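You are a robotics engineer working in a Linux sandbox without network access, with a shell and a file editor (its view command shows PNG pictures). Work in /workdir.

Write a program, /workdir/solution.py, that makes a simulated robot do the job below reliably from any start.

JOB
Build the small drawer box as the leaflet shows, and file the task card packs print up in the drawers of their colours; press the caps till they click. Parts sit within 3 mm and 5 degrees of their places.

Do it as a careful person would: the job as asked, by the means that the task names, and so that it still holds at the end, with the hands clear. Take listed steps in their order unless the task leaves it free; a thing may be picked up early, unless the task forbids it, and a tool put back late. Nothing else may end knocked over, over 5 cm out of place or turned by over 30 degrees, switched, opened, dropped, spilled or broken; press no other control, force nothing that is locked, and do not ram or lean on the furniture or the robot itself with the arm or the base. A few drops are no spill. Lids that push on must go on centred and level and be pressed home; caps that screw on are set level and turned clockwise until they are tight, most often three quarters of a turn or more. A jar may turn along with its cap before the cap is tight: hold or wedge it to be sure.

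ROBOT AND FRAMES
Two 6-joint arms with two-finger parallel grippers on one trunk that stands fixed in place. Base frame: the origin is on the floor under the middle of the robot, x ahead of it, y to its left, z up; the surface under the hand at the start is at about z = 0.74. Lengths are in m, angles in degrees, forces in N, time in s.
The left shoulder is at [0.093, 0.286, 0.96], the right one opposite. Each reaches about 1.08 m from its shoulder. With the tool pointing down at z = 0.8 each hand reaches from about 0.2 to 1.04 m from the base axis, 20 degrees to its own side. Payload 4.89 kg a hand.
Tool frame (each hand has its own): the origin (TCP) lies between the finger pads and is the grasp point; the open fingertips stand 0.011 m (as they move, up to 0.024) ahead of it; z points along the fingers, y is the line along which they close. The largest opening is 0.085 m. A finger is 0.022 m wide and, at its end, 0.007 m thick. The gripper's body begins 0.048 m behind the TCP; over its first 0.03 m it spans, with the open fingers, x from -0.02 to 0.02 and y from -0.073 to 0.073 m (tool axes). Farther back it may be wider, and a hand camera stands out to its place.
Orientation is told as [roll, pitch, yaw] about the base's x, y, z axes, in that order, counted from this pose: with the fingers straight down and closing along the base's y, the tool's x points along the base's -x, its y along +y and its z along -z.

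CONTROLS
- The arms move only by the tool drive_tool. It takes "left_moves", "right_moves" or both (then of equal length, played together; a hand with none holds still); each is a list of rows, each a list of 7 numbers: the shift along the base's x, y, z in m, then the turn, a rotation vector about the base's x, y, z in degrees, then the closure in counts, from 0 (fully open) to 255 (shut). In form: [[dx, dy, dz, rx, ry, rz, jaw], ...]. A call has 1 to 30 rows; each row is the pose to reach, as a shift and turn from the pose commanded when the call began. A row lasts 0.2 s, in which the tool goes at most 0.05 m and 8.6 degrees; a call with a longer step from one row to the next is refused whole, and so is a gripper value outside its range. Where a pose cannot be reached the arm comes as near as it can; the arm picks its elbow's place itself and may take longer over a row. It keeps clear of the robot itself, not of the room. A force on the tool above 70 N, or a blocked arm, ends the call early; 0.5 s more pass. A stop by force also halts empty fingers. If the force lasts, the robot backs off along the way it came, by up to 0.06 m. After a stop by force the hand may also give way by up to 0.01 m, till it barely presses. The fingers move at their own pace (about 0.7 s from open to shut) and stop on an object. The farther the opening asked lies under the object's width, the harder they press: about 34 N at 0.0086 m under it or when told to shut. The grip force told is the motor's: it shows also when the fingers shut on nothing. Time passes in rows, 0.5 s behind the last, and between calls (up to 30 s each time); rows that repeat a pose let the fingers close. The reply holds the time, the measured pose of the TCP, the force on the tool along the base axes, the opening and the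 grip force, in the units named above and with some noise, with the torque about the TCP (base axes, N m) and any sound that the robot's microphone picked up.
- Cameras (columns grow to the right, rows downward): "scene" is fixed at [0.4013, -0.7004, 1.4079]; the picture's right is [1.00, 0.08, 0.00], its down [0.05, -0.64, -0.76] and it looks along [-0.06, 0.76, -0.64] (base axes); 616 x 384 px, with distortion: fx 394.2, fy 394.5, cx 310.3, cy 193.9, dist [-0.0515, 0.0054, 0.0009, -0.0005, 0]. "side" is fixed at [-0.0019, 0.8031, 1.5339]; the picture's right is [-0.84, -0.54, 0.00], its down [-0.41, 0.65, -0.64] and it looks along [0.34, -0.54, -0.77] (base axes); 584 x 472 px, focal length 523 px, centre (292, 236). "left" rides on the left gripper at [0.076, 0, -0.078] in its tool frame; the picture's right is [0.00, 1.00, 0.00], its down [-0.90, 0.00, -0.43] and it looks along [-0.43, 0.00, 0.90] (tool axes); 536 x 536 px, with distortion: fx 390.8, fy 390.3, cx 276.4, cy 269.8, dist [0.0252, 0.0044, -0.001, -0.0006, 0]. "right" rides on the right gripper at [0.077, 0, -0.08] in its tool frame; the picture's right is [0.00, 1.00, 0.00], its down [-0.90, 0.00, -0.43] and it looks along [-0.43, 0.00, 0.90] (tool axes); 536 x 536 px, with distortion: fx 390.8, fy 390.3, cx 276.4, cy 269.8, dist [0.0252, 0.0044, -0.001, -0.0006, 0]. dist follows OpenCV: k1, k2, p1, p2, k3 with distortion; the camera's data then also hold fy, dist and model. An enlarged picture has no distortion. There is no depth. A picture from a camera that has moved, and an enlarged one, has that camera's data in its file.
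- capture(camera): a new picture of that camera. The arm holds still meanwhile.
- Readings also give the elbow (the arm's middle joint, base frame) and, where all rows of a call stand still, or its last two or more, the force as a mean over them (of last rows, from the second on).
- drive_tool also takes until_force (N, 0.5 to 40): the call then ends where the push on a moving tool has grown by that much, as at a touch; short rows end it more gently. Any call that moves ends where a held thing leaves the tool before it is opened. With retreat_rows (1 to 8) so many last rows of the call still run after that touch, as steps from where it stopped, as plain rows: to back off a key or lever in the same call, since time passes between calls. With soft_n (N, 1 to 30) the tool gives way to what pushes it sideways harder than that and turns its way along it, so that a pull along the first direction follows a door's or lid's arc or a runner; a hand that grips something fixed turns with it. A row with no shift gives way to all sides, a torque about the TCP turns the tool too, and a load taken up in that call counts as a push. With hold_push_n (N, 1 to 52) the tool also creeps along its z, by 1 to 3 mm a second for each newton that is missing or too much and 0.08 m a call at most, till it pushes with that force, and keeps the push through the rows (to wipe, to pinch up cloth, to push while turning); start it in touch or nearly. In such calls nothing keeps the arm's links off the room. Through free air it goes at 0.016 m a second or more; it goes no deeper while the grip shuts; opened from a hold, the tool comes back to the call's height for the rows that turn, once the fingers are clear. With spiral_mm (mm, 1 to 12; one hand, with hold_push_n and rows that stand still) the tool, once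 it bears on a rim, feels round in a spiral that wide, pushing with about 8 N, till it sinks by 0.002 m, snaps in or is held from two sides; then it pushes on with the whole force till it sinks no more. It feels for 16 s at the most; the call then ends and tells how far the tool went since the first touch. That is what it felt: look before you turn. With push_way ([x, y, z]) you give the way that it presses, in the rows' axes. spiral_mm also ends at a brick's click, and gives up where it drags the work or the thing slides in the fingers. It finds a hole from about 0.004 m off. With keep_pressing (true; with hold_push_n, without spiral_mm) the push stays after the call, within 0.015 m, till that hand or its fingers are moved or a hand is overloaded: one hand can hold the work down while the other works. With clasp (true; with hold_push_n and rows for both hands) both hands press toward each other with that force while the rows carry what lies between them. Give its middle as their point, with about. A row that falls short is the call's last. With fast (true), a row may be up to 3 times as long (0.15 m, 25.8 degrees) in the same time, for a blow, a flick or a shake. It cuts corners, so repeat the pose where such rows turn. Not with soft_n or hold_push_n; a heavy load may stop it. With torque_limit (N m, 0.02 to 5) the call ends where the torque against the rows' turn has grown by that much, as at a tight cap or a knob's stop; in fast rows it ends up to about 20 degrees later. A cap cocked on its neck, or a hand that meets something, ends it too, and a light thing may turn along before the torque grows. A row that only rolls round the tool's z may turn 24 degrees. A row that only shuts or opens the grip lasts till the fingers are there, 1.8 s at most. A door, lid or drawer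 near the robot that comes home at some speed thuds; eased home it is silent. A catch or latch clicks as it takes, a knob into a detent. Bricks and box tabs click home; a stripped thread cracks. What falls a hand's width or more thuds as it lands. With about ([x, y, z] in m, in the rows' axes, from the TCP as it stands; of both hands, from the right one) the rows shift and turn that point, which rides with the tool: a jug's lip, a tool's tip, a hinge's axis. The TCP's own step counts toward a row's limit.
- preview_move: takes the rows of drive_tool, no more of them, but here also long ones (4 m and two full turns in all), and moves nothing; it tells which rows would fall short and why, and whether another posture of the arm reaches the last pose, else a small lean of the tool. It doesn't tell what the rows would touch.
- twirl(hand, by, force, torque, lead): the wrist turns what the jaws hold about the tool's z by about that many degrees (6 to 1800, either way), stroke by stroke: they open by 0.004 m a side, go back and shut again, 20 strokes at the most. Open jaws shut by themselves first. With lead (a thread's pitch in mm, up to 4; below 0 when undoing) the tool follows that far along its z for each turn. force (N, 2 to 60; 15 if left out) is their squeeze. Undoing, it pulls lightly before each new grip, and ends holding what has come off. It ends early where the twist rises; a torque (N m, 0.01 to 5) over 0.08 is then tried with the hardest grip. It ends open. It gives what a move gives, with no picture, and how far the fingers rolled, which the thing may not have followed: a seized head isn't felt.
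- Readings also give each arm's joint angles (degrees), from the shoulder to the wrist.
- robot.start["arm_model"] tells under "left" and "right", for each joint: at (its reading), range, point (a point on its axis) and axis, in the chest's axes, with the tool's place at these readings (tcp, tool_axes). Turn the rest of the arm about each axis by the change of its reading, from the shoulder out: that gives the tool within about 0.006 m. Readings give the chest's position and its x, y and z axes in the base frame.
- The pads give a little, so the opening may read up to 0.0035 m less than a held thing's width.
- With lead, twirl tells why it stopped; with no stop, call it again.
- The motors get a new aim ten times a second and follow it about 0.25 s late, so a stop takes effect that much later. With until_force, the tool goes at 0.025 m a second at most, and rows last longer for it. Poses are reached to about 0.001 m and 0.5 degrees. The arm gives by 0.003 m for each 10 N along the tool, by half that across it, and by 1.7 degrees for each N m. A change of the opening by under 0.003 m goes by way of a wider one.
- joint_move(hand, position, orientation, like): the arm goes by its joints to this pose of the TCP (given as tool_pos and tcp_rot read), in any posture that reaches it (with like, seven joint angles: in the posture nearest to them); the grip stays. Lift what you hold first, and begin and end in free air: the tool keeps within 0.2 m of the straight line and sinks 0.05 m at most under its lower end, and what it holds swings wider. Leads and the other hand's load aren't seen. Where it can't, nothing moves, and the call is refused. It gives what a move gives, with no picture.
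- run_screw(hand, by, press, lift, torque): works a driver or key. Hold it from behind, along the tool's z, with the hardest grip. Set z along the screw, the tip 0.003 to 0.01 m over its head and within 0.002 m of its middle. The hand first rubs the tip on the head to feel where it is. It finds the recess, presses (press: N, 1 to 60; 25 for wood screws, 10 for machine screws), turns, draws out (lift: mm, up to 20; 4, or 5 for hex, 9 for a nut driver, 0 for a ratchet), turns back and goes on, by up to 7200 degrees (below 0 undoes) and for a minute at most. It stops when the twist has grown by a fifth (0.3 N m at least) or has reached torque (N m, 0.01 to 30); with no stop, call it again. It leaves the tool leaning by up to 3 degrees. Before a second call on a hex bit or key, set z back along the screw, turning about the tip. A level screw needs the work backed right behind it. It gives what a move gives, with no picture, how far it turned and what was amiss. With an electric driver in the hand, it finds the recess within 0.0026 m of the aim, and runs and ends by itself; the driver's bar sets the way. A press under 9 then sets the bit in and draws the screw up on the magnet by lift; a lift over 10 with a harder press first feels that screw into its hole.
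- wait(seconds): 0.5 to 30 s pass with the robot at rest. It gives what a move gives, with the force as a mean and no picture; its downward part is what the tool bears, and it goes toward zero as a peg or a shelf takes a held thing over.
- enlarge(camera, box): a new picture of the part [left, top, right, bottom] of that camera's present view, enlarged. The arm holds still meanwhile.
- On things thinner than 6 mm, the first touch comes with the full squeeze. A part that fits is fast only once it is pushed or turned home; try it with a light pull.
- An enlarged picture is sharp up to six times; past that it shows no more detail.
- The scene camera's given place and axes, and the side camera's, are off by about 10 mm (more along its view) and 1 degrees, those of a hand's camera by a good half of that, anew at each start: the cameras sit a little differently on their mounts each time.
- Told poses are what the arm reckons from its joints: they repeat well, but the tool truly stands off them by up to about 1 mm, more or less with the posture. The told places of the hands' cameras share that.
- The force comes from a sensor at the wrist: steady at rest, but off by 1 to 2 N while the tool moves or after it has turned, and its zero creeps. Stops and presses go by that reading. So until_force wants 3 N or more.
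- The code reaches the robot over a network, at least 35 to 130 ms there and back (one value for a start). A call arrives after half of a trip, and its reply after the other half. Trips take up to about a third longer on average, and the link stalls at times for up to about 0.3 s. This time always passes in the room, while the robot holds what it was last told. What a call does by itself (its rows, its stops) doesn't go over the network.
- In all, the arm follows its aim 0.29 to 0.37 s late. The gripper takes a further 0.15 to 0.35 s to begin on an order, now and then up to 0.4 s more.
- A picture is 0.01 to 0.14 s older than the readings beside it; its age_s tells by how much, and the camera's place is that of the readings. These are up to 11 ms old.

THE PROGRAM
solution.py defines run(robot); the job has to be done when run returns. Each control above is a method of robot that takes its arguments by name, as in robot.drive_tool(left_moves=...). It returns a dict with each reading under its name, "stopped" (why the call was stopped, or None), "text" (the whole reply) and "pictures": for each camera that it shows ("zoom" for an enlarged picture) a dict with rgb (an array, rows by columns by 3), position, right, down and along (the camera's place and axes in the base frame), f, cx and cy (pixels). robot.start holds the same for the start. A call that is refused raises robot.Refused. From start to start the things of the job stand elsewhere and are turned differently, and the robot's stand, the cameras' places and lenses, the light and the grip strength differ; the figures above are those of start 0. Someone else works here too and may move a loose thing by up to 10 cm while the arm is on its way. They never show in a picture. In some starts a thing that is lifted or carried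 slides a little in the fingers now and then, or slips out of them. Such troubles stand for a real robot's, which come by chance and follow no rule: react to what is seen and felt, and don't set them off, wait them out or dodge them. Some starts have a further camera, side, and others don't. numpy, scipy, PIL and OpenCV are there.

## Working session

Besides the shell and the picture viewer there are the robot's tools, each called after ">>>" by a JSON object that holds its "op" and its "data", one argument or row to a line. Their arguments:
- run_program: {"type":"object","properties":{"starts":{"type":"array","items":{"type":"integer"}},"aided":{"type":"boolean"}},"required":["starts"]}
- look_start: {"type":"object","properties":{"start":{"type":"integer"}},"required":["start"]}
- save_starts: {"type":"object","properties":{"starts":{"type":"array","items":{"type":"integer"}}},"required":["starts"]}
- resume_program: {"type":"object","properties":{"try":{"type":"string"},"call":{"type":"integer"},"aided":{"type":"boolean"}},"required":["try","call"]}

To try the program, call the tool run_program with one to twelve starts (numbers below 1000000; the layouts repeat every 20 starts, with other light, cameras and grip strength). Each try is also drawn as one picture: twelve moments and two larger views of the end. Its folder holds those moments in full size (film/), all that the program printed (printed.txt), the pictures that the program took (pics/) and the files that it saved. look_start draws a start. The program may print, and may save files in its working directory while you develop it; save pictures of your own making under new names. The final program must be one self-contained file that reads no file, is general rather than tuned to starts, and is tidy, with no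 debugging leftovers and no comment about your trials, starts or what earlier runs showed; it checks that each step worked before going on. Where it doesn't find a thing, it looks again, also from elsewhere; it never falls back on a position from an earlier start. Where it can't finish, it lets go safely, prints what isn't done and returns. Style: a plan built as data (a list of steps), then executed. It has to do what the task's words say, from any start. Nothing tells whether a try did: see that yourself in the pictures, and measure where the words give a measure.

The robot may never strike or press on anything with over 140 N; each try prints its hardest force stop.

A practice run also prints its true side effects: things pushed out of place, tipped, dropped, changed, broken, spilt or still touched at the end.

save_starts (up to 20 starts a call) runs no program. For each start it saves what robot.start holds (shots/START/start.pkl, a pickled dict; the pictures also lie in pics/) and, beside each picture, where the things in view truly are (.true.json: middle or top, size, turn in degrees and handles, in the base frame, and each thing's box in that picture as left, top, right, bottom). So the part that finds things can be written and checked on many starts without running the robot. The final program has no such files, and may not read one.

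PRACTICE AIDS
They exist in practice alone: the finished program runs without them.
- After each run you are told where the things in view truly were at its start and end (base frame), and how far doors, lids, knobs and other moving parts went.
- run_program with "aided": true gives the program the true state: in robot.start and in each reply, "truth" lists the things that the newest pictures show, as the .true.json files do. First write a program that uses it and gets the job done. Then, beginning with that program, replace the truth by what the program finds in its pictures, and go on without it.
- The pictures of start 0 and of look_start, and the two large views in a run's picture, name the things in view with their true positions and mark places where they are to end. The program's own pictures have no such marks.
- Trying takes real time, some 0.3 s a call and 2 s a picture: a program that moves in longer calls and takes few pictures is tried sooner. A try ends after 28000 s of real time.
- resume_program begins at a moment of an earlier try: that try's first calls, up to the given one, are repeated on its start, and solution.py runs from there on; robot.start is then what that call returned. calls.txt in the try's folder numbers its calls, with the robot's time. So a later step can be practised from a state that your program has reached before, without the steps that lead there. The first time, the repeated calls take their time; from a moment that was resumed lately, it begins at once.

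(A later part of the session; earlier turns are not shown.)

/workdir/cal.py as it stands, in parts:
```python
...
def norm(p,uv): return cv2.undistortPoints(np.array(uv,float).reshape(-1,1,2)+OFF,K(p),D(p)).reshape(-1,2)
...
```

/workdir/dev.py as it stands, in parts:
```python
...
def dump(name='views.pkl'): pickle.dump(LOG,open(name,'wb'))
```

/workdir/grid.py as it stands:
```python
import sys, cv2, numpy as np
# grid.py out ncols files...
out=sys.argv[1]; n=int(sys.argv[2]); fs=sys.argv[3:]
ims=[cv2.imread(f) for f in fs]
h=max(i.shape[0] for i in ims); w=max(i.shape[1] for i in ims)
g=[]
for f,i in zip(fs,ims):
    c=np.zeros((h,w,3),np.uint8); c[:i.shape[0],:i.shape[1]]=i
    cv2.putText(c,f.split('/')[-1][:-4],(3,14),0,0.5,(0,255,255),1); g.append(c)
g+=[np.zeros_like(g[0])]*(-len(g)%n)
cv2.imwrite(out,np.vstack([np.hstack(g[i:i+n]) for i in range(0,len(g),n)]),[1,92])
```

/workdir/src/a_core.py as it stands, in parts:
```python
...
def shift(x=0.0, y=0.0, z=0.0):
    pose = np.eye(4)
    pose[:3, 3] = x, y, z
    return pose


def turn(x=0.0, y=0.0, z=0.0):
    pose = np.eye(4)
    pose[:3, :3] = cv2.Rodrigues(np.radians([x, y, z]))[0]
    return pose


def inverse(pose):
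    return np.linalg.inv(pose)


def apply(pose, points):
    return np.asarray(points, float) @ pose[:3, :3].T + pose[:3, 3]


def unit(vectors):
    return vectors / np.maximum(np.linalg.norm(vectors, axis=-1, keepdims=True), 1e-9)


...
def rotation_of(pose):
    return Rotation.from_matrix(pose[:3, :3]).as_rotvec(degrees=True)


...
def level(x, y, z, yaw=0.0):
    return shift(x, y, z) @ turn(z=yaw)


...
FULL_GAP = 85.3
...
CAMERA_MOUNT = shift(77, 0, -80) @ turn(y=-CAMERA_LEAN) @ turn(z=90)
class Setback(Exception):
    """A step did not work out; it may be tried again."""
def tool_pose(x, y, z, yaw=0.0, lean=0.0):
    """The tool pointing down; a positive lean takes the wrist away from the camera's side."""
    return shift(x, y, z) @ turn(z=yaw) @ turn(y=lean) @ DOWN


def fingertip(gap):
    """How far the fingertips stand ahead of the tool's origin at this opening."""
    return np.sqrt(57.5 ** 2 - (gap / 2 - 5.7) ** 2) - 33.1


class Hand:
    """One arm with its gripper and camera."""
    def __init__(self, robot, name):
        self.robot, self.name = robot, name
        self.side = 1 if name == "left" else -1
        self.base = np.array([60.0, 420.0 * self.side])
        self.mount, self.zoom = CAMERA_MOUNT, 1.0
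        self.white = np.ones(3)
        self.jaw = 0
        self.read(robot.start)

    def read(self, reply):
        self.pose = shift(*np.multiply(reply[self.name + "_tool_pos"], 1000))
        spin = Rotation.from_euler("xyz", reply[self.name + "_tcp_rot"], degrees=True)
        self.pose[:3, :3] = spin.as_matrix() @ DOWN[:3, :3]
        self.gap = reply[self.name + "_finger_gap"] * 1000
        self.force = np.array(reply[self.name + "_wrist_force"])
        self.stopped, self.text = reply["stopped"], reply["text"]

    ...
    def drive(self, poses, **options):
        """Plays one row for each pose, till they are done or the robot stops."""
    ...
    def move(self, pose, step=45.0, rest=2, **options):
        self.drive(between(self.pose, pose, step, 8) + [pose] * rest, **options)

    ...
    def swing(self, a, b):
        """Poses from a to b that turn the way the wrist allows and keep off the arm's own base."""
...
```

View /workdir/v/a.jpg

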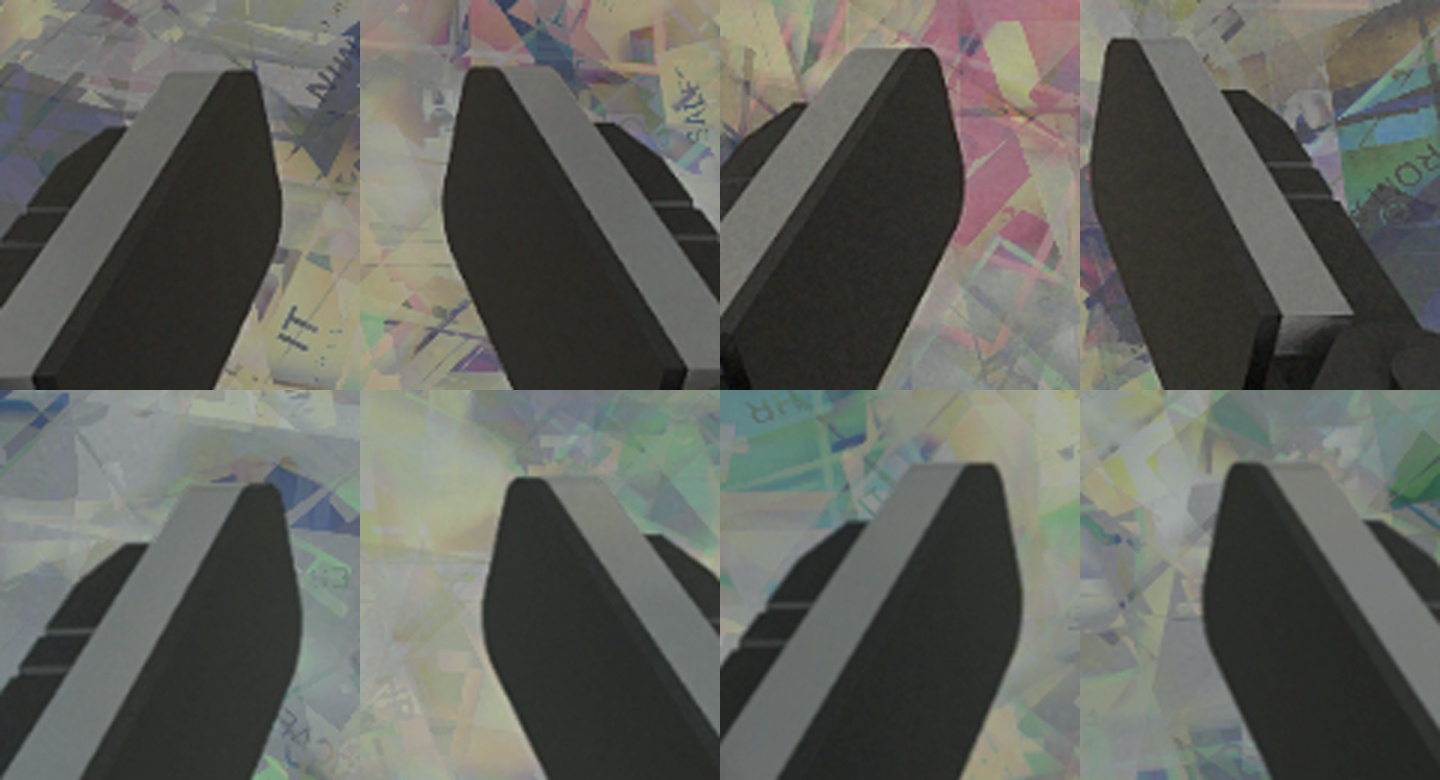

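```bash
cd /workdir; cat > src/b_vision.py <<'E'


# ---------------------------------------------------------------- shapes

def box(x, y, z):
    """A solid given by its span along each axis; a single number spans both ways from zero."""
    return np.array([sorted(span) if np.ndim(span) else (-span, span) for span in (x, y, z)], float).T


def corners(solid):
    return np.array(list(itertools.product(*solid.T)))


def edges(*solids):
    lines = {(tuple(a), tuple(b)) for solid in solids for a, b in itertools.combinations(corners(solid), 2)
             if np.count_nonzero(a != b) == 1}
    return sorted(lines)


def ring(x, y, z, radius, count=12):
    points = [(x + radius * np.cos(a), y + radius * np.sin(a), z) for a in np.linspace(0, 2 * np.pi, count + 1)]
    return list(zip(points, points[1:]))


class Shape:
    """Solids that take up room and hide what is behind them, and the edges to look for."""

    def __init__(self, solids, lines, spacing=3.0):
        self.solids = np.array(solids).reshape(-1, 2, 3)
        points, tangents = [], []
        for a, b in np.array(lines, float):
            count = max(1, round(np.linalg.norm(b - a) / spacing))
            points += [a + (b - a) * (k + 0.5) / count for k in range(count)]
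            tangents += [unit(b - a)] * count
        self.points, self.tangents = np.array(points), np.array(tangents)

    def hides(self, pose, eye, points):
        eye, points = apply(inverse(pose), eye), apply(inverse(pose), points)
        rays = (points - eye)[:, None] + 1e-9
        low, high = (self.solids[:, 0] + 0.02 - eye) / rays, (self.solids[:, 1] - 0.02 - eye) / rays
        enter, leave = np.minimum(low, high).max(axis=2), np.maximum(low, high).min(axis=2)
        return ((enter < leave) & (enter < 1) & (leave > 0)).any(axis=1)


# ---------------------------------------------------------------- pictures

def sample(image, pixels):
    return cv2.remap(image, pixels.astype(np.float32), None, cv2.INTER_LINEAR, borderMode=cv2.BORDER_REPLICATE)


class View:
    """A picture of a hand's camera, free of distortion, with the tool's pose at that moment."""

    def __init__(self, hand, picture):
        self.hand, self.tool, self.gap = hand, hand.pose.copy(), hand.gap
        self.focal = np.array([picture["f"], picture.get("fy", picture["f"])])
        self.centre = np.array([picture["cx"], picture["cy"]]) - 0.5
        self.rgb = np.asarray(picture["rgb"], np.float32)
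        self.size = np.array(self.rgb.shape[1::-1])
        if picture.get("dist") is not None:
            lens = np.eye(3)
            lens[[0, 1], [0, 1]], lens[:2, 2] = self.focal, self.centre
            maps = cv2.initUndistortRectifyMap(lens, np.array(picture["dist"], float), None, lens,
                                               tuple(self.size.tolist()), cv2.CV_32FC1)
            self.rgb = cv2.remap(self.rgb, *maps, cv2.INTER_CUBIC, borderMode=cv2.BORDER_REPLICATE).clip(0, 255)
        self.tone = cv2.GaussianBlur(self.rgb, (0, 0), 0.7)

    @property
    def camera(self):
        return self.tool @ self.hand.mount

    @property
    def eye(self):
        return self.camera[:3, 3]

    def project(self, points):
        local = apply(inverse(self.camera), points)
        return local[..., :2] / np.maximum(local[..., 2:], 1) * self.focal * self.hand.zoom + self.centre

    def rays(self, pixels):
        flat = (np.asarray(pixels, float) - self.centre) / (self.focal * self.hand.zoom)
        return unit(np.concatenate([flat, np.ones_like(flat[..., :1])], axis=-1) @ self.camera[:3, :3].T)

    def at_height(self, pixels, z):
        rays = self.rays(pixels)
        return self.eye + rays * (z - self.eye[2]) / np.minimum(rays[..., 2:], -1e-3)

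    def outline(self, *clouds):
        """A mask of what the hulls of these point clouds cover."""
        mask = np.zeros(self.rgb.shape[:2], np.uint8)
        for cloud in clouds:
            pixels = np.round(self.project(cloud).clip(-9000, 9000)).astype(np.int32)
            cv2.fillConvexPoly(mask, cv2.convexHull(pixels), 1)
        return mask

    def open_area(self):
        """A mask of the picture without its border and the hand's own fingers."""
        y, z = self.gap / 2, fingertip(self.gap)
        pad = corners(box(12, (y - 0.8, y + 8.5), (z + 1, z - 39)))
        back = corners(box(9, (y, y + 16), (z - 8, z - 45)))
        link = np.vstack([corners(box(15, (y - 1, y + 20), (z - 35, -45))), corners(box(15, (y - 4, 80), (z - 44, -50)))])
        mask = 1 - self.outline(*(apply(self.tool, part * [1, side, 1]) for part in (pad, back, link) for side in (1, -1)))
        mask[:4], mask[-4:], mask[:, :4], mask[:, -4:] = 0, 0, 0, 0
        return mask

    def edge_table(self, pixels, normals, reach):
        """For half-pixel steps along each normal: where the nearest colour edge is, and how clear."""
        steps = np.arange(-2 * reach, 2 * reach + 1) / 2
        line = pixels[:, None] + steps[None, :, None] * normals[:, None]
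        along = normals[:, None, ::-1] * [1, -1]
        colour = np.mean([sample(self.tone, line + k * along) for k in (-2, -1, 0, 1, 2)], axis=0)
        light = cv2.blur(colour.mean(axis=2), (11, 1))
        slope = np.linalg.norm(np.gradient(colour, axis=1), axis=2) * 2
        before, after = np.roll(slope, 1, axis=1), np.roll(slope, -1, axis=1)
        clarity = slope / (slope + 4 + 0.06 * light)
        peak = (slope > before) & (slope >= after) & (slope > 2 + 0.015 * light)
        peak &= slope > 0.3 * cv2.dilate(slope, np.ones((1, 13), np.uint8))
        peak[:, [0, -1]] = False
        place = steps + 0.25 * (after - before) / np.maximum(2 * slope - before - after, 1e-6)
        index = np.arange(len(steps))
        left = np.maximum.accumulate(np.where(peak, index, -9999), axis=1)
        right = np.minimum.accumulate(np.where(peak, index, 9999)[:, ::-1], axis=1)[:, ::-1]
        nearest = np.where(index - left <= right - index, left, right).clip(0, len(steps) - 1)
        return np.take_along_axis(np.where(peak, place, 999), nearest, 1), np.take_along_axis(clarity, nearest, 1)


def nudge(change):
    return shift(*change[:3]) @ turn(*change[3:6])


def edge_samples(shape, pose, view, others, past_fingers):
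    """The shape's edge points that this view shows, with their pixels and normals."""
    points = apply(pose, shape.points)
    pixels = view.project(points)
    along = view.project(apply(pose, shape.points + shape.tangents)) - pixels
    seen = ((pixels > 4) & (pixels < view.size - 5)).all(axis=1)
    seen &= np.abs(np.sum(unit(points - view.eye) * (shape.tangents @ pose[:3, :3].T), axis=1)) < 0.985
    if past_fingers:
        seen &= sample(view.open_area(), pixels[None])[0] > 0
    for other, place in [(shape, pose), *others]:
        seen &= ~other.hides(place, view.eye, points)
    return shape.points[seen], pixels[seen], unit(along[seen, ::-1] * [-1, 1])


@dataclass
class Fit:
    pose: np.ndarray
    support: float = 0.0
    matches: list = field(default_factory=list)


def fit(shape, guess, views, spread, others=(), past_fingers=True):
    """Moves the shape from the guess till its edges lie on those of the pictures.

    spread tells how far off the guess may be along and about the shape's own axes.
    """
    spread = np.maximum(np.array(spread, float), 1e-3)
    total, result = np.zeros(6), Fit(guess)
    for tries, reach, widths in ((400, 45, (4, 3, 2, 1.5, 1, 1)), (40, 10, (2, 1.5, 1, 1, 0.8)), (1, 5, (1, 0.8, 0.8, 0.8))):
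        pose = guess @ nudge(total * spread)
        found = [(view, *edge_samples(shape, pose, view, others, past_fingers)) for view in views]
        found = [entry for entry in found if len(entry[1])]
        if sum(len(entry[1]) for entry in found) < 6:
            return result
        slopes = np.vstack([
            np.stack([np.sum((view.project(apply(guess @ nudge((total + 0.01 * axis) * spread), points)) - pixels)
                             * normals, axis=1) * 100 for axis in np.eye(6)], axis=1)
            for view, points, pixels, normals in found])
        places, clarity = (np.vstack(part) for part in zip(*(view.edge_table(*rest, reach) for view, _, *rest in found)))
        # One pixel, or as many as 0.3 mm take up in a close view.
        grain = np.concatenate([np.maximum(1, 0.3 * view.focal[0] / np.linalg.norm(apply(pose, points) - view.eye, axis=1))
                                for view, points, _, _ in found])
        rows = np.arange(len(slopes))

        def match(changes, width):
            offsets = changes @ slopes.T
            columns = np.round(2 * (offsets + reach)).astype(int).clip(0, 4 * reach)
            misses = (places[rows, columns] - offsets) / grain
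            return misses, clarity[rows, columns] * np.exp(-0.5 * (misses / width) ** 2)

        def best(changes, width, count):
            scores = match(changes, width)[1].mean(axis=1) - 0.004 * np.sum((total + changes) ** 2, axis=1)
            return changes[np.argsort(-scores)[:count]]

        changes = np.random.default_rng(0).normal(size=(10 * tries - 9, 6)) * (0.8 if tries > 100 else 0.25)
        changes[0] = 0
        changes = np.vstack([changes[:1], best(changes, widths[0], tries // 5)])
        design = slopes / grain[:, None]
        products = (design[:, :, None] * design[:, None, :]).reshape(-1, 36)
        for width in widths:
            misses, weights = match(changes, width)
            normal = (weights @ products).reshape(-1, 6, 6) + np.eye(6)
            changes = changes + np.linalg.solve(normal, ((weights * misses) @ design - total - changes)[..., None])[..., 0]
        change = best(changes, widths[-1], 1)
        misses = match(change, 1)[0][0]
        total = total + change[0]
        good, offsets = np.abs(misses) < 1.1, misses * grain + slopes @ change[0]
        ends = np.cumsum([len(entry[1]) for entry in found])[:-1]
        matches = [(view, points[ok], (pixels + normals * offset[:, None])[ok], normals[ok])
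                   for (view, points, pixels, normals), ok, offset in zip(found, np.split(good, ends), np.split(offsets, ends))]
        result = Fit(guess @ nudge(total * spread), good.mean(), matches)
    return result


# ---------------------------------------------------------------- camera calibration

PAD = dict(tip=11.0, far=-11.0, near=11.0, rubber=2.0, root=-26.5, inner=42.65)


def pad_shape(p=PAD):
    y = p["inner"]
    lines = [((-5, y, p["tip"]), (7, y, p["tip"])), ((p["far"], y, 3), (p["far"], y, -15)),
             ((p["near"], y + p["rubber"], 6), (p["near"], y + p["rubber"], -23))]
    lines += [((p["near"], y + 3, p["root"]), (p["near"], y + 6, p["root"]))] * 2
    return Shape([], [np.multiply(line, [1, side, 1]) for line in lines for side in (1, -1)], spacing=0.7)


PAD_EDGES = pad_shape()


def feature_pairs(views):
    """Pixels that show the same spot, for each two views."""
    sift = cv2.SIFT_create(contrastThreshold=0.015, enable_precise_upscale=True)
    features = []
    for view in views:
        grey = view.rgb.mean(axis=2)
        grey = (grey * 220 / np.percentile(grey, 97)).clip(0, 255).astype(np.uint8)
        keys, codes = sift.detectAndCompute(grey, cv2.erode(view.open_area(), np.ones((9, 9), np.uint8)))
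        if len(keys) > 8:
            features.append((view, np.array([key.pt for key in keys]), codes))
    pairs = []
    for (a, spots_a, codes_a), (b, spots_b, codes_b) in itertools.combinations(features, 2):
        alike = [first for first, second in cv2.BFMatcher().knnMatch(codes_a, codes_b, k=2)
                 if first.distance < 0.72 * second.distance]
        if len(alike) > 5 and np.linalg.norm(a.eye - b.eye) > 40:
            pairs.append((a, b, spots_a[[m.queryIdx for m in alike]], spots_b[[m.trainIdx for m in alike]]))
    return pairs


def ray_misses(a, b, pixels_a, pixels_b):
    """By how many pixels the rays of two views pass each other."""
    way, rays_b = unit(b.eye - a.eye), b.rays(pixels_b)
    plane_a, plane_b = np.cross(way, a.rays(pixels_a)), np.cross(way, rays_b)
    return a.focal[0] * np.sum(plane_a * rays_b, axis=1) / np.sqrt(np.sum(plane_a ** 2 + plane_b ** 2, axis=1))


def crossings(a, b, pixels_a, pixels_b):
    rays_a, rays_b = a.rays(pixels_a), b.rays(pixels_b)
    across = np.cross(rays_b, np.cross(rays_a, rays_b))
    return a.eye + rays_a * ((across @ (b.eye - a.eye)) / (np.sum(rays_a * across, axis=1) + 1e-12))[:, None]


def calibrate(hand, views):
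    """Finds how the camera sits on the hand, from the open fingers and from spots seen twice.

    Gives those spots' places.
    """
    still = View(hand, {"f": views[0].focal[0], "fy": views[0].focal[1], "cx": views[0].centre[0] + 0.5,
                        "cy": views[0].centre[1] + 0.5, "rgb": np.mean([view.rgb for view in views], axis=0)})
    still.tool = np.eye(4)
    pads = fit(PAD_EDGES, np.eye(4), [still], (5, 5, 5, 0.3, 0.3, 0.6), past_fingers=False)
    if pads.support < 0.6:
        raise Setback(f"the {hand.name} camera does not show its fingers")
    _, points, pixels, normals = pads.matches[0]
    first = hand.mount = inverse(pads.pose) @ hand.mount
    pairs = feature_pairs(views)

    def misses(change):
        hand.mount, hand.zoom = first @ nudge(change), 1 + change[6] / 100
        at_pads = np.sum((still.project(points) - pixels) * normals, axis=1)
        return np.concatenate([PADW * at_pads, [change[6] * FW], *(ray_misses(*pair) for pair in pairs)])

    change = np.zeros(7)
    for limit, scale in ((15, 1.5), (2, 0.4), (1, 0.3)):
        keep = [np.abs(ray_misses(*pair)) < limit for pair in pairs]
        pairs = [(a, b, at_a[ok], at_b[ok]) for (a, b, at_a, at_b), ok in zip(pairs, keep) if ok.sum() > 3]
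        change = least_squares(misses, change, loss="cauchy", f_scale=scale, diff_step=None, xtol=1e-4).x
        misses(change)
    hand.pads = pads, still
    return np.vstack([crossings(*pair) for pair in pairs])
PADW, FW = 0.5, 2
E
cat > off.py <<'E'
import glob, pickle, types, time, sys
for f in sorted(glob.glob('/workdir/src/*.py')): exec(compile(open(f).read(),f,'exec'))
np.set_printoptions(precision=2,suppress=True,linewidth=170)
def fake(name):
    h=Hand.__new__(Hand); h.name=name; h.side=1 if name=='left' else -1; h.base=np.array([60.,420*h.side]); h.mount=CAMERA_MOUNT; h.zoom=1.; h.white=np.ones(3); h.gap=85.3; h.pose=np.eye(4); return h
def load(path):
    H={n:fake(n) for n in ('left','right')}; V=[]
    for d in pickle.load(open(path,'rb')):
        if 'tp' in d:
            h=H[d['arm']]; h.pose=shift(*d['tp']*1000); h.pose[:3,:3]=d['tR']; v=View(h,d)
        else:
            h=H[d['hand']]; h.pose=d['pose']; h.gap=d['gap']; v=View(h,d['picture'])
            if 'mount' in d: h.mount,h.zoom,h.white=d['mount'],d['zoom'],d['white']
        v.truth=d.get('truth'); v.d=d; V.append(v)
    return H,V
def vec(T): return np.r_[T[:3,3],rotation_of(T)]
def draw(view,items,scale=1,crop=None,gamma=0.8):
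    im=(255*(view.rgb/255)**gamma).astype('u1')[:,:,::-1]; o=np.zeros(2)
    if crop:
        c=view.project(apply(items[0][1],items[0][0].points.mean(0))); o=np.clip(c-crop/2,0,536-crop).astype(int); im=im[o[1]:o[1]+crop,o[0]:o[0]+crop]
    im=cv2.resize(im,None,fx=scale,fy=scale,interpolation=cv2.INTER_CUBIC)
    for sh,T in items:
        for p in edge_samples(sh,T,view,(),True)[1]:
            cv2.circle(im,tuple(int(round(x*16)) for x in (p-o+.5)*scale-.5),12,(0,0,255),-1,16,4)
    return im
def sheet(ims,n,out='/workdir/v/a.jpg'):
    ims=list(ims)+[np.zeros_like(ims[0])]*(-len(ims)%n)
    cv2.imwrite(out,np.vstack([np.hstack(ims[i:i+n]) for i in range(0,len(ims),n)]),[1,93])
E
cat > t1.py <<'E'
exec(open('off.py').read())
PADW=0.001; FW=100
data=[]
for d in ('4','9','13'):
    H,V=load(f'runs/007_start{d}/shots.pkl'); V=V[:26]
    for n,h in H.items():
        t=time.time(); P=calibrate(h,[v for v in V if v.hand is h]); pads,still=h.pads
        print(d,n,len(P),round(pads.support,2),vec(inverse(CAMERA_MOUNT)@h.mount),round(time.time()-t,1))
        f=fit(PAD_EDGES,np.eye(4),[still],(2,2,2,0,0,0.5),past_fingers=False); print('    pads at',vec(f.pose),f.support)
        _,pts,px,nm=f.matches[0]; r=np.sum((still.project(pts)-px)*nm,1)
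        print('    ',[[round(r[k&(np.sign(pts[:,1])==s)].mean(),1).item() for s in(1,-1)] for k in (pts[:,2]==11,pts[:,0]==-11,(pts[:,0]==11)&(pts[:,2]>-26),pts[:,2]==-26.5)])
E
python t1.py 2>&1 | grep -v Warn
```

```text
  print('    ',[[round(r[k&(np.sign(pts[:,1])==s)].mean(),1).item() for s in(1,-1)] for k in (pts[:,2]==11,pts[:,0]==-11,(pts[:,0]==11)&(pts[:,2]>-26),pts[:,2]==-26.5)])
  ret = ret.dtype.type(ret / rcount)
4 left 2479 0.89 [ 0.38  2.65 -2.07  0.5   0.31  0.17] 5.5
    pads at [-0.8   0.11  0.44  0.   -0.    0.03] 1.0
     [[-0.2, -0.5], [-0.2, 0.7], [-2.0, 2.7], [-0.6, 0.3]]
4 right 2302 1.0 [ 6.65  1.58 -7.49 -0.36  0.37 -0.05] 4.4
    pads at [-0.13  0.66  1.04  0.   -0.   -0.86] 1.0
     [[-1.0, -3.4], [4.0, 3.0], [2.5, 3.9], [6.1, -1.2]]
9 left 2558 0.83 [-4.31 -0.03  0.91  0.05  0.91  0.23] 4.6
    pads at [-0.61 -0.18  0.43  0.   -0.    0.45] 0.8333333333333334
     [[1.2, 0.5], [nan, -1.2], [-2.9, 0.7], [nan, -1.8]]
9 right 2758 0.84 [-2.32  1.16  1.86 -0.03  0.08  0.05] 4.1
    pads at [-0.85 -0.    1.57  0.   -0.    0.27] 0.8241758241758241
     [[2.3, -1.8], [nan, 0.0], [-2.8, 2.2], [nan, -5.4]]
13 left 2736 0.86 [ 6.79 -1.69 -2.64  0.11  0.51 -1.04] 7.2
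    pads at [-1.63  0.57  4.49  0.   -0.   -0.56] 0.8586956521739131
     [[3.9, -8.5], [nan, 5.2], [-0.6, 7.3], [14.5, -11.6]]
13 right 2622 0.88 [ 0.45  2.51  7.02 -0.4   0.1  -0.22] 4.9
    pads at [-0.16  0.02  0.05  0.   -0.    0.36] 0.8409090909090909
     [[-0.1, 0.1], [nan, -1.2], [-1.1, 0.4], [nan, -1.7]]
```

```bash
cd /workdir; cat > t2.py <<'E'
exec(open('off.py').read())
PADW=0.05; FW=100
PAD.update(near=10.5,far=-11.8,tip=11.3); PAD_EDGES=pad_shape()
data=[]; ims=[]
for path in [f'runs/007_start{d}/shots.pkl' for d in (4,9,13)]:
    H,V=load(path); V=V[:26]
    for n,h in H.items():
        if '13' in path and n=='left': continue
        vs=[v for v in V if v.hand is h]; calibrate(h,vs); pads,still=h.pads
        f=fit(PAD_EDGES,np.eye(4),[still],(2,2,2,0,0,0.5),past_fingers=False)
        pts,px,nm=edge_samples(PAD_EDGES,f.pose,still,(),False); pl,cl=still.edge_table(px,nm,6)
        q=px+nm*pl[:,12:13]; ok=abs(pl[:,12])<5
        im=cv2.resize((255*(still.rgb/255)**.6).astype('u1'),None,fx=3,fy=3,interpolation=2)
        for p in q[ok]: cv2.circle(im,tuple(int(x) for x in (p+.5)*3),1,(255,0,0),-1)
        ims.append(im[960:1440,:,::-1])
        pairs=[(a,b,u[k],w[k]) for a,b,u,w in feature_pairs(vs) for k in [abs(ray_misses(a,b,u,w))<1] if k.sum()>5]
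        data.append((h,h.mount,still,q,nm,ok,pairs))
sheet(ims[:2],1)
keys=['tip','far','near','root','rubber']
def res(x,pr=False):
    p=dict(PAD); p.update({k:PAD[k]+x[i] for i,k in enumerate(keys)}); S=pad_shape(p); out=[]
    for i,(h,m,still,q,nm,ok,pairs) in enumerate(data):
        c=x[5+7*i:12+7*i]; h.mount=m@nudge(c); h.zoom=1+c[6]/100
        r=np.sum((still.project(S.points)-q)*nm,1)[ok]; out+=[r,[c[6]*FW]]+[ray_misses(*a) for a in pairs]
        if pr: print(vec(inverse(CAMERA_MOUNT)@h.mount),round(c[6],2),'pad rms',round(np.median(abs(r)),2),ok.mean(),np.median(abs(np.concatenate(out[-len(pairs):]))).round(3))
    if pr: print({k:round(float(v),2) for k,v in p.items()})
    return np.concatenate(out)
for FW in (100,0.01):
    o=least_squares(res,np.zeros(5+7*len(data)),loss='cauchy',f_scale=0.3,xtol=1e-4); res(o.x,True); print(o.cost)
E
time python t2.py 2>&1 | grep -v Warn
```

```text
Traceback (most recent call last):
  File "/workdir/t2.py", line 29, in <module>
    o=least_squares(res,np.zeros(5+7*len(data)),loss='cauchy',f_scale=0.3,xtol=1e-4); res(o.x,True); print(o.cost)
  File "/workdir/t2.py", line 24, in res
    r=np.sum((still.project(S.points)-q)*nm,1)[ok]; out+=[r,[c[6]*FW]]+[ray_misses(*a) for a in pairs]
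              ~~~~~~~~~~~~~~~~~~~~~~~^~
ValueError: operands could not be broadcast together with shapes (184,2) (180,2) 
real	0m43.750s
user	0m52.687s
sys	0m3.413s
```

View /workdir/v/a.jpg

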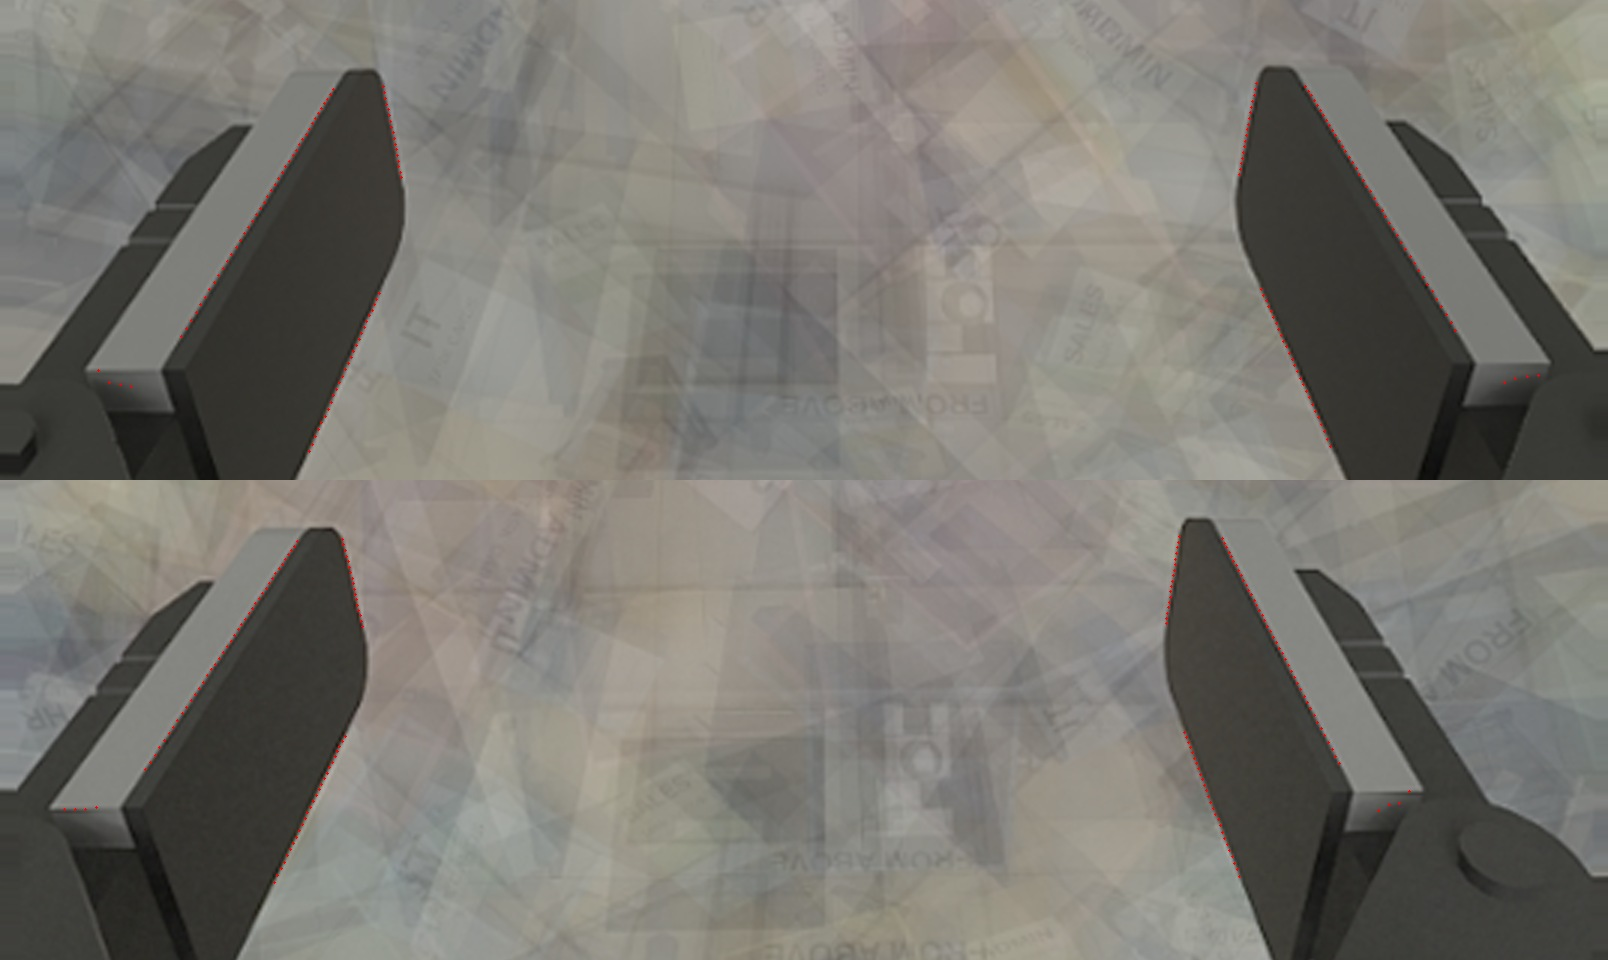

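```bash
cd /workdir; python - <<'E'
import re
s=open('src/b_vision.py').read()
s=s.replace('''[((p["near"], y + 3, p["root"]), (p["near"], y + 6, p["root"]))] * 2''','''[((10, y + 0.7, p["nose"]), (10, y + 1.8, p["nose"]))] * 5''').replace('root=-26.5','nose=11.0').replace('y, 3), (p["far"], y, -15)','y, 5), (p["far"], y, -12)')
open('src/b_vision.py','w').write(s)
s=open('t2.py').read().replace("'root'","'nose'").replace("[f'runs/007_start{d}/shots.pkl' for d in (4,9,13)]","[f'runs/007_start{d}/shots.pkl' for d in (4,9,13)]+['runs/004_start4/shots.pkl']").replace("V=V[:26]","V=V[:26] if '007' in path else [v for v in V if v.focal[0]<400]")
open('t2.py','w').write(s)
E
time python t2.py 2>&1 | grep -v Warn | tail -22
```

```text
[ 0.23  2.23 -2.32  0.44  0.33  0.15] 0.0 pad rms 0.03 1.0 0.218
[ 6.15  2.19 -7.15 -0.36  0.38  0.5 ] 0.0 pad rms 0.07 1.0 0.244
[-4.06 -0.11  0.63  0.03  0.89  0.13] 0.0 pad rms 0.06 1.0 0.184
[-2.28  1.37  0.46 -0.03  0.08  0.01] 0.0 pad rms 0.08 1.0 0.18
[ 0.39  2.78  7.12 -0.36  0.12 -0.32] -0.0 pad rms 0.04 1.0 0.196
[ 0.16  2.23 -2.34  0.44  0.35  0.13] -0.0 pad rms 0.03 1.0 0.208
[ 6.37  2.1  -7.12 -0.42  0.31  0.56] -0.0 pad rms 0.05 1.0 0.23
{'tip': 10.98, 'far': -10.83, 'near': 11.03, 'rubber': 1.6, 'nose': 9.08, 'inner': 42.65}
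421.24533926112076
[ 0.23  2.21 -2.22  0.45  0.33  0.15] 0.09 pad rms 0.04 1.0 0.218
[ 6.16  2.23 -7.42 -0.33  0.37  0.5 ] 0.41 pad rms 0.08 1.0 0.242
[-4.06 -0.14  0.81  0.04  0.89  0.13] 0.03 pad rms 0.06 1.0 0.183
[-2.28  1.39  0.36 -0.01  0.08  0.01] 0.28 pad rms 0.06 1.0 0.182
[ 0.38  2.75  7.36 -0.36  0.12 -0.32] -0.03 pad rms 0.04 1.0 0.198
[ 0.15  2.11 -1.54  0.4   0.36  0.13] -0.52 pad rms 0.03 1.0 0.209
[ 6.4   1.99 -6.53 -0.46  0.3   0.56] -0.31 pad rms 0.04 1.0 0.231
{'tip': 11.19, 'far': -10.89, 'near': 10.94, 'rubber': 1.62, 'nose': 9.2, 'inner': 42.65}
419.3682684561284
real	2m56.751s
user	3m13.913s
sys	0m4.098s
```

```bash
cd /workdir; python - <<'E'
s=open('src/b_vision.py').read()
a=s.index('PAD = dict('); b=s.index('def feature_pairs')
s=s[:a]+'''PAD = FULL_GAP / 2
PAD_LINES = [((-5, PAD, 11), (7, PAD, 11)), ((-10.9, PAD, 5), (-10.9, PAD, -12)), ((11, PAD + 1.6, 6), (11, PAD + 1.6, -23)),
             *[((10, PAD + 0.7, 9.1), (10, PAD + 1.8, 9.1))] * 5]
PAD_EDGES = Shape([], [np.multiply(line, [1, side, 1]) for line in PAD_LINES for side in (1, -1)], spacing=0.7)


'''+s[b:]
s=s.replace(' * self.hand.zoom + self.centre',' + self.centre').replace('(self.focal * self.hand.zoom)','self.focal')
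s=s.replace('hand.mount, hand.zoom = first @ nudge(change), 1 + change[6] / 100','hand.mount = first @ nudge(change)').replace('PADW * at_pads, [change[6] * FW], ','0.7 * at_pads, ').replace('np.zeros(7)','np.zeros(6)').replace('PADW, FW = 0.5, 2\n','').replace('    hand.pads = pads, still\n','').replace(' diff_step=None,','')
open('src/b_vision.py','w').write(s)
s=open('src/a_core.py').read().replace('self.mount, self.zoom = CAMERA_MOUNT, 1.0','self.mount = CAMERA_MOUNT'); open('src/a_core.py','w').write(s)
s=open('off.py').read().replace("h.mount,h.zoom,h.white=d['mount'],d['zoom'],d['white']","h.mount,h.white=d['mount'],d['white']"); open('off.py','w').write(s)
E
cat > t3.py <<'E'
exec(open('off.py').read())
st={}
def white(vs):
    px=np.vstack([v.tone[v.open_area()>0][::7] for v in vs]); mx=px.max(1); px=px[(mx>np.percentile(mx,35))&(mx<250)]
    ch=np.log(px[:,[0,2]]+1)-np.log(px[:,1:2]+1); c=np.zeros(2)
    for r in (0.2,0.12,0.08,0.05,0.05): k=np.linalg.norm(ch-c,axis=1)<r; c=np.median(ch[k],0)
    return np.median(px[k],0)
for s in range(10):
    H,V=load(f'runs/008_start{s}/views.pkl'); PP=[]
    for n,h in H.items():
        vs=[v for v in V if v.hand is h]; t=time.time(); P=calibrate(h,vs); h.white=white(vs); PP.append(P)
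        print(s,n,len(P),vec(inverse(CAMERA_MOUNT)@h.mount),round(time.time()-t,1),h.white.round())
        for v in vs:
            v.d['mount']=h.mount; v.d['white']=h.white
            hsv=cv2.cvtColor((v.tone/h.white).astype('f'),cv2.COLOR_RGB2HSV); m=v.open_area()
            for t in V[0].truth:
                T=level(*np.array(t['centre'])*1000,t['yaw']); nm=t['name']; c=nm.split()[0]
                L=[(c+' face',(0,-31,9)),(c+' band',(0,0,9))] if 'pack' in nm else [(c+' floor',(25,9,-10)),(c+' wall',(50,9,5))] if 'card' in nm else [('navy',(0,0,-68)),('strip',(0,-52,-68))] if 'frame' in nm else [('wood',(60,-20,-64)),('table',(-85,0,-70))] if 'back' in nm else []
                for k,p in L:
                    u=v.project(apply(T,p)).round().astype(int)
                    if (u>5).all() and (u<530).all() and m[u[1],u[0]]: st.setdefault(k,[]).append(hsv[u[1],u[0]])
    V[0].d['spots']=np.vstack(PP); pickle.dump([v.d for v in V],open(f'runs/008_start{s}/views.pkl','wb'))
for k,a in sorted(st.items()): print(k,len(a),*np.percentile(a,[5,50,95],axis=0).T)
E
python t3.py
```

```text
0 left 108 [  4.55   2.92 -13.84   0.39  -0.02  -0.43] 1.0 [154. 158. 161.]
0 right 235 [ 6.96  5.6   5.65  0.72 -0.44 -0.21] 0.8 [145. 149. 154.]
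1 left 70 [-0.67  1.37 -3.72 -0.37  0.2   0.25] 0.8 [181. 183. 175.]
1 right 132 [ 2.17  3.61 -0.88  0.28  0.37 -0.17] 1.1 [171. 173. 165.]
2 left 95 [-0.85  1.65 -1.07  0.25  0.09 -0.06] 0.8 [137. 139. 136.]
2 right 355 [ 5.35 -1.36 -7.14 -0.1  -0.32 -0.92] 0.9 [142. 139. 133.]
3 left 131 [-3.43 -5.36 -0.24  0.62  0.44  0.48] 0.7 [117. 126. 127.]
3 right 188 [-2.41  6.84 -4.72 -0.32  0.16  0.35] 0.8 [169. 168. 160.]
4 left 84 [ 0.09  2.23 -2.28  0.43  0.4   0.14] 0.7 [133. 137. 131.]
4 right 266 [ 6.54  2.36 -7.15 -0.3   0.27  0.66] 0.9 [151. 152. 146.]
5 left 98 [-0.14  1.02 -4.88 -0.25  0.01 -0.26] 0.6 [159. 168. 168.]
5 right 248 [-4.39  7.02 -5.62  0.03  0.    0.34] 0.7 [167. 178. 184.]
6 left 66 [ 1.82  3.69 11.65 -0.13  0.08  0.59] 1.2 [119. 132. 138.]
6 right 264 [-4.26  1.   -0.96  0.54  0.19 -0.46] 0.8 [133. 142. 147.]
7 left 94 [ 2.81  2.27  7.66  0.21  0.48 -0.24] 0.9 [134. 139. 140.]
7 right 317 [-0.1  -0.2  -2.35 -0.35  0.39  0.  ] 0.9 [127. 131. 133.]
8 left 94 [ 2.06 -2.77  1.43 -0.14 -0.57 -0.21] 0.8 [127. 136. 134.]
8 right 226 [ 1.18 -3.83  6.99 -0.42 -0.05 -0.36] 0.9 [138. 140. 131.]
9 left 114 [-3.94 -0.14  0.68  0.01  0.86  0.18] 0.6 [136. 147. 144.]
9 right 281 [-2.35  1.49  0.46  0.03  0.1  -0.03] 0.7 [143. 150. 148.]
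blue band 78 [210.65 211.58 212.69] [0.5  0.52 0.55] [0.95 1.18 1.39]
blue face 80 [210.43 213.84 215.76] [0.18 0.2  0.22] [1.11 1.35 1.59]
blue floor 40 [211.09 212.56 213.6 ] [0.49 0.56 0.63] [0.71 1.1  1.25]
blue wall 39 [209.36 213.78 217.73] [0.49 0.6  0.84] [0.51 0.68 1.06]
green band 80 [123.11 125.49 128.96] [0.4  0.42 0.45] [0.79 0.96 1.15]
green face 75 [108.23 112.39 118.7 ] [0.13 0.14 0.17] [1.03 1.24 1.51]
green floor 43 [123.83 125.44 128.54] [0.4  0.44 0.5 ] [0.66 0.87 1.03]
green wall 41 [115.51 123.58 126.97] [0.36 0.49 0.75] [0.39 0.55 0.98]
navy 55 [221.54 224.89 226.34] [0.3  0.49 0.56] [0.44 0.56 0.72]
pink band 81 [338.97 340.64 342.55] [0.36 0.4  0.43] [1.01 1.22 1.48]
pink face 84 [338.89 343.01 347.25] [0.15 0.17 0.19] [1.13 1.35 1.64]
pink floor 44 [339.3  341.5  342.85] [0.4  0.44 0.47] [0.79 1.1  1.27]
pink wall 46 [341.47 344.48 355.29] [0.38 0.5  0.72] [0.54 0.78 1.23]
strip 61 [ 15.38  31.93 328.85] [0.02 0.05 0.1 ] [0.79 1.36 1.63]
table 57 [ 49.18 227.11 304.08] [0.01 0.02 0.65] [0.07 0.86 1.11]
wood 51 [ 34.55  38.76 229.44] [0.09 0.33 0.74] [0.09 0.63 0.87]
yellow band 84 [46.31 47.25 48.24] [0.68 0.73 0.76] [1.02 1.26 1.48]
yellow face 85 [46.42 48.28 50.51] [0.26 0.29 0.33] [1.1  1.36 1.65]
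yellow floor 36 [45.42 46.17 47.42] [0.72 0.76 0.8 ] [0.91 1.1  1.25]
yellow wall 33 [40.   44.56 46.76] [0.66 0.89 0.96] [0.49 0.73 1.25]
```

```bash
cd /workdir; cat src/a_core.py src/b_vision.py > solution.py; cat >> solution.py <<'E'

import pickle
def run(robot):
    L,R=Hand(robot,'left'),Hand(robot,'right')
    L.mount=CAMERA_MOUNT@nudge([0.2,2.23,-2.32,0.44,0.33,0.15]); R.mount=CAMERA_MOUNT@nudge([6.2,2.19,-7.15,-0.36,0.36,0.52])
    out=[]
    def zoom(h,P,yaw,lean,d,half):
        p=tool_pose(*P,yaw,lean)@inverse(h.mount@shift(0,-0.1*d,d)); h.drive(h.swing(h.pose,p)+[p]*3)
        r=robot.enlarge(camera=h.name,box=[276-half,231-half,276+half,231+half])
        out.append(dict(hand=h.name,pose=h.pose,gap=h.gap,picture=r['pictures']['zoom'],mount=h.mount,white=np.ones(3),truth=r['truth']))
    for yaw,lean in ((12,30),(12,-25),(102,-15)): zoom(R,(560,-210,755),yaw,lean,300,110)
    R.move(tool_pose(400,-400,1050))
    for yaw,lean in ((0,30),(-70,-35),(-20,-10)): zoom(L,(531,318,753),yaw,lean,240,40)
    pickle.dump(out,open('views.pkl','wb'))
E
```

```text
(no output)
```

>>> {"op": "run_program", "data": {
  "starts": [4],
  "aided": true
}}

```text
start 4: the program ran to its end; ended at 37 s after 15 calls; force stops 0; side effects: none; picture: runs/009_start4/film.png
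truly, at the start (base frame, m): drawer box frame middle [0.461, 0.18, 0.818], turned -90.0 degrees; side panel middle [0.485, 0.026, 0.81], turned -90.0 degrees; side panel middle [0.485, -0.054, 0.81], turned -90.0 degrees; back panel middle [0.485, -0.012, 0.81], turned -90.0 degrees; green card drawer middle [0.567, 0.484, 0.758], turned -71.0 degrees; green task card pack middle [0.252, -0.161, 0.755], turned 26.0 degrees; green task card pack middle [0.451, -0.221, 0.755], turned 167.0 degrees; yellow card drawer middle [0.32, 0.516, 0.76], turned -69.0 degrees; yellow task card pack middle [0.228, 0.013, 0.755], turned -126.0 degrees; yellow task card pack middle [0.371, -0.256, 0.754], turned 15.0 degrees; pink card drawer middle [0.278, 0.236, 0.757], turned -46.0 degrees; pink task card pack middle [0.259, -0.277, 0.752], turned -122.0 degrees; pink task card pack middle [0.37, 0.019, 0.755], turned -88.0 degrees; blue card drawer middle [0.291, 0.38, 0.76], turned -90.0 degrees; blue task card pack middle [0.419, -0.12, 0.755], turned 108.0 degrees; blue task card pack middle [0.272, 0.104, 0.749], turned 137.0 degrees
truly, at the end (base frame, m): drawer box frame middle [0.461, 0.18, 0.818], turned -90.0 degrees; side panel middle [0.485, 0.026, 0.81], turned -90.0 degrees; side panel middle [0.485, -0.054, 0.81], turned -90.0 degrees; back panel middle [0.485, -0.012, 0.81], turned -90.0 degrees; green card drawer middle [0.567, 0.484, 0.758], turned -71.0 degrees; green task card pack middle [0.252, -0.161, 0.755], turned 26.0 degrees; green task card pack middle [0.451, -0.221, 0.755], turned 167.0 degrees; yellow card drawer middle [0.32, 0.516, 0.76], turned -69.0 degrees; yellow task card pack middle [0.228, 0.013, 0.755], turned -126.0 degrees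; yellow task card pack middle [0.371, -0.256, 0.754], turned 15.0 degrees; pink card drawer middle [0.278, 0.236, 0.757], turned -46.0 degrees; pink task card pack middle [0.259, -0.277, 0.752], turned -122.0 degrees; pink task card pack middle [0.37, 0.019, 0.755], turned -88.0 degrees; blue card drawer middle [0.291, 0.38, 0.76], turned -90.0 degrees; blue task card pack middle [0.419, -0.12, 0.755], turned 108.0 degrees; blue task card pack middle [0.272, 0.104, 0.749], turned 137.0 degrees
```

```bash
cd /workdir; python grid.py v/a.jpg 3 runs/009_start4/pics/*zoom.png; cat > t4.py <<'E'
exec(open('off.py').read())
for s in (0,4,5,8):
    H,V=load(f'runs/008_start{s}/views.pkl'); P=V[0].d['spots']; r=np.array(V[0].truth[3]['centre'])*1000
    Q=P[(P[:,0]>r[0]+90)&(P[:,1]>r[1]-60)&(P[:,2]>770)&(P[:,2]<1100)]; A=np.c_[np.ones(len(Q)),Q[:,1]-r[1],Q[:,2]-740]
    o=least_squares(lambda x:A@x-Q[:,0]+r[0],[100,0,.5],loss='cauchy'); k=abs(o.fun)<5; print(s,len(Q),k.sum(),o.x,Q[k].min(0)-r*[1,1,0],Q[k].max(0)-r*[1,1,0])
E
python t4.py
```

```text
0 51 51 [78.64  0.05  0.58] [111.58 128.23 771.95] [209.33 394.29 942.02]
4 34 33 [97.76  0.    0.58] [118.61  -5.37 776.46] [230.22 348.7  969.54]
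5 23 22 [112.34   0.04   0.57] [139.66  38.89 774.15] [236.92 379.84 937.92]
8 48 46 [90.99  0.08  0.57] [133.66 134.42 770.41] [199.11 349.97 901.05]
```

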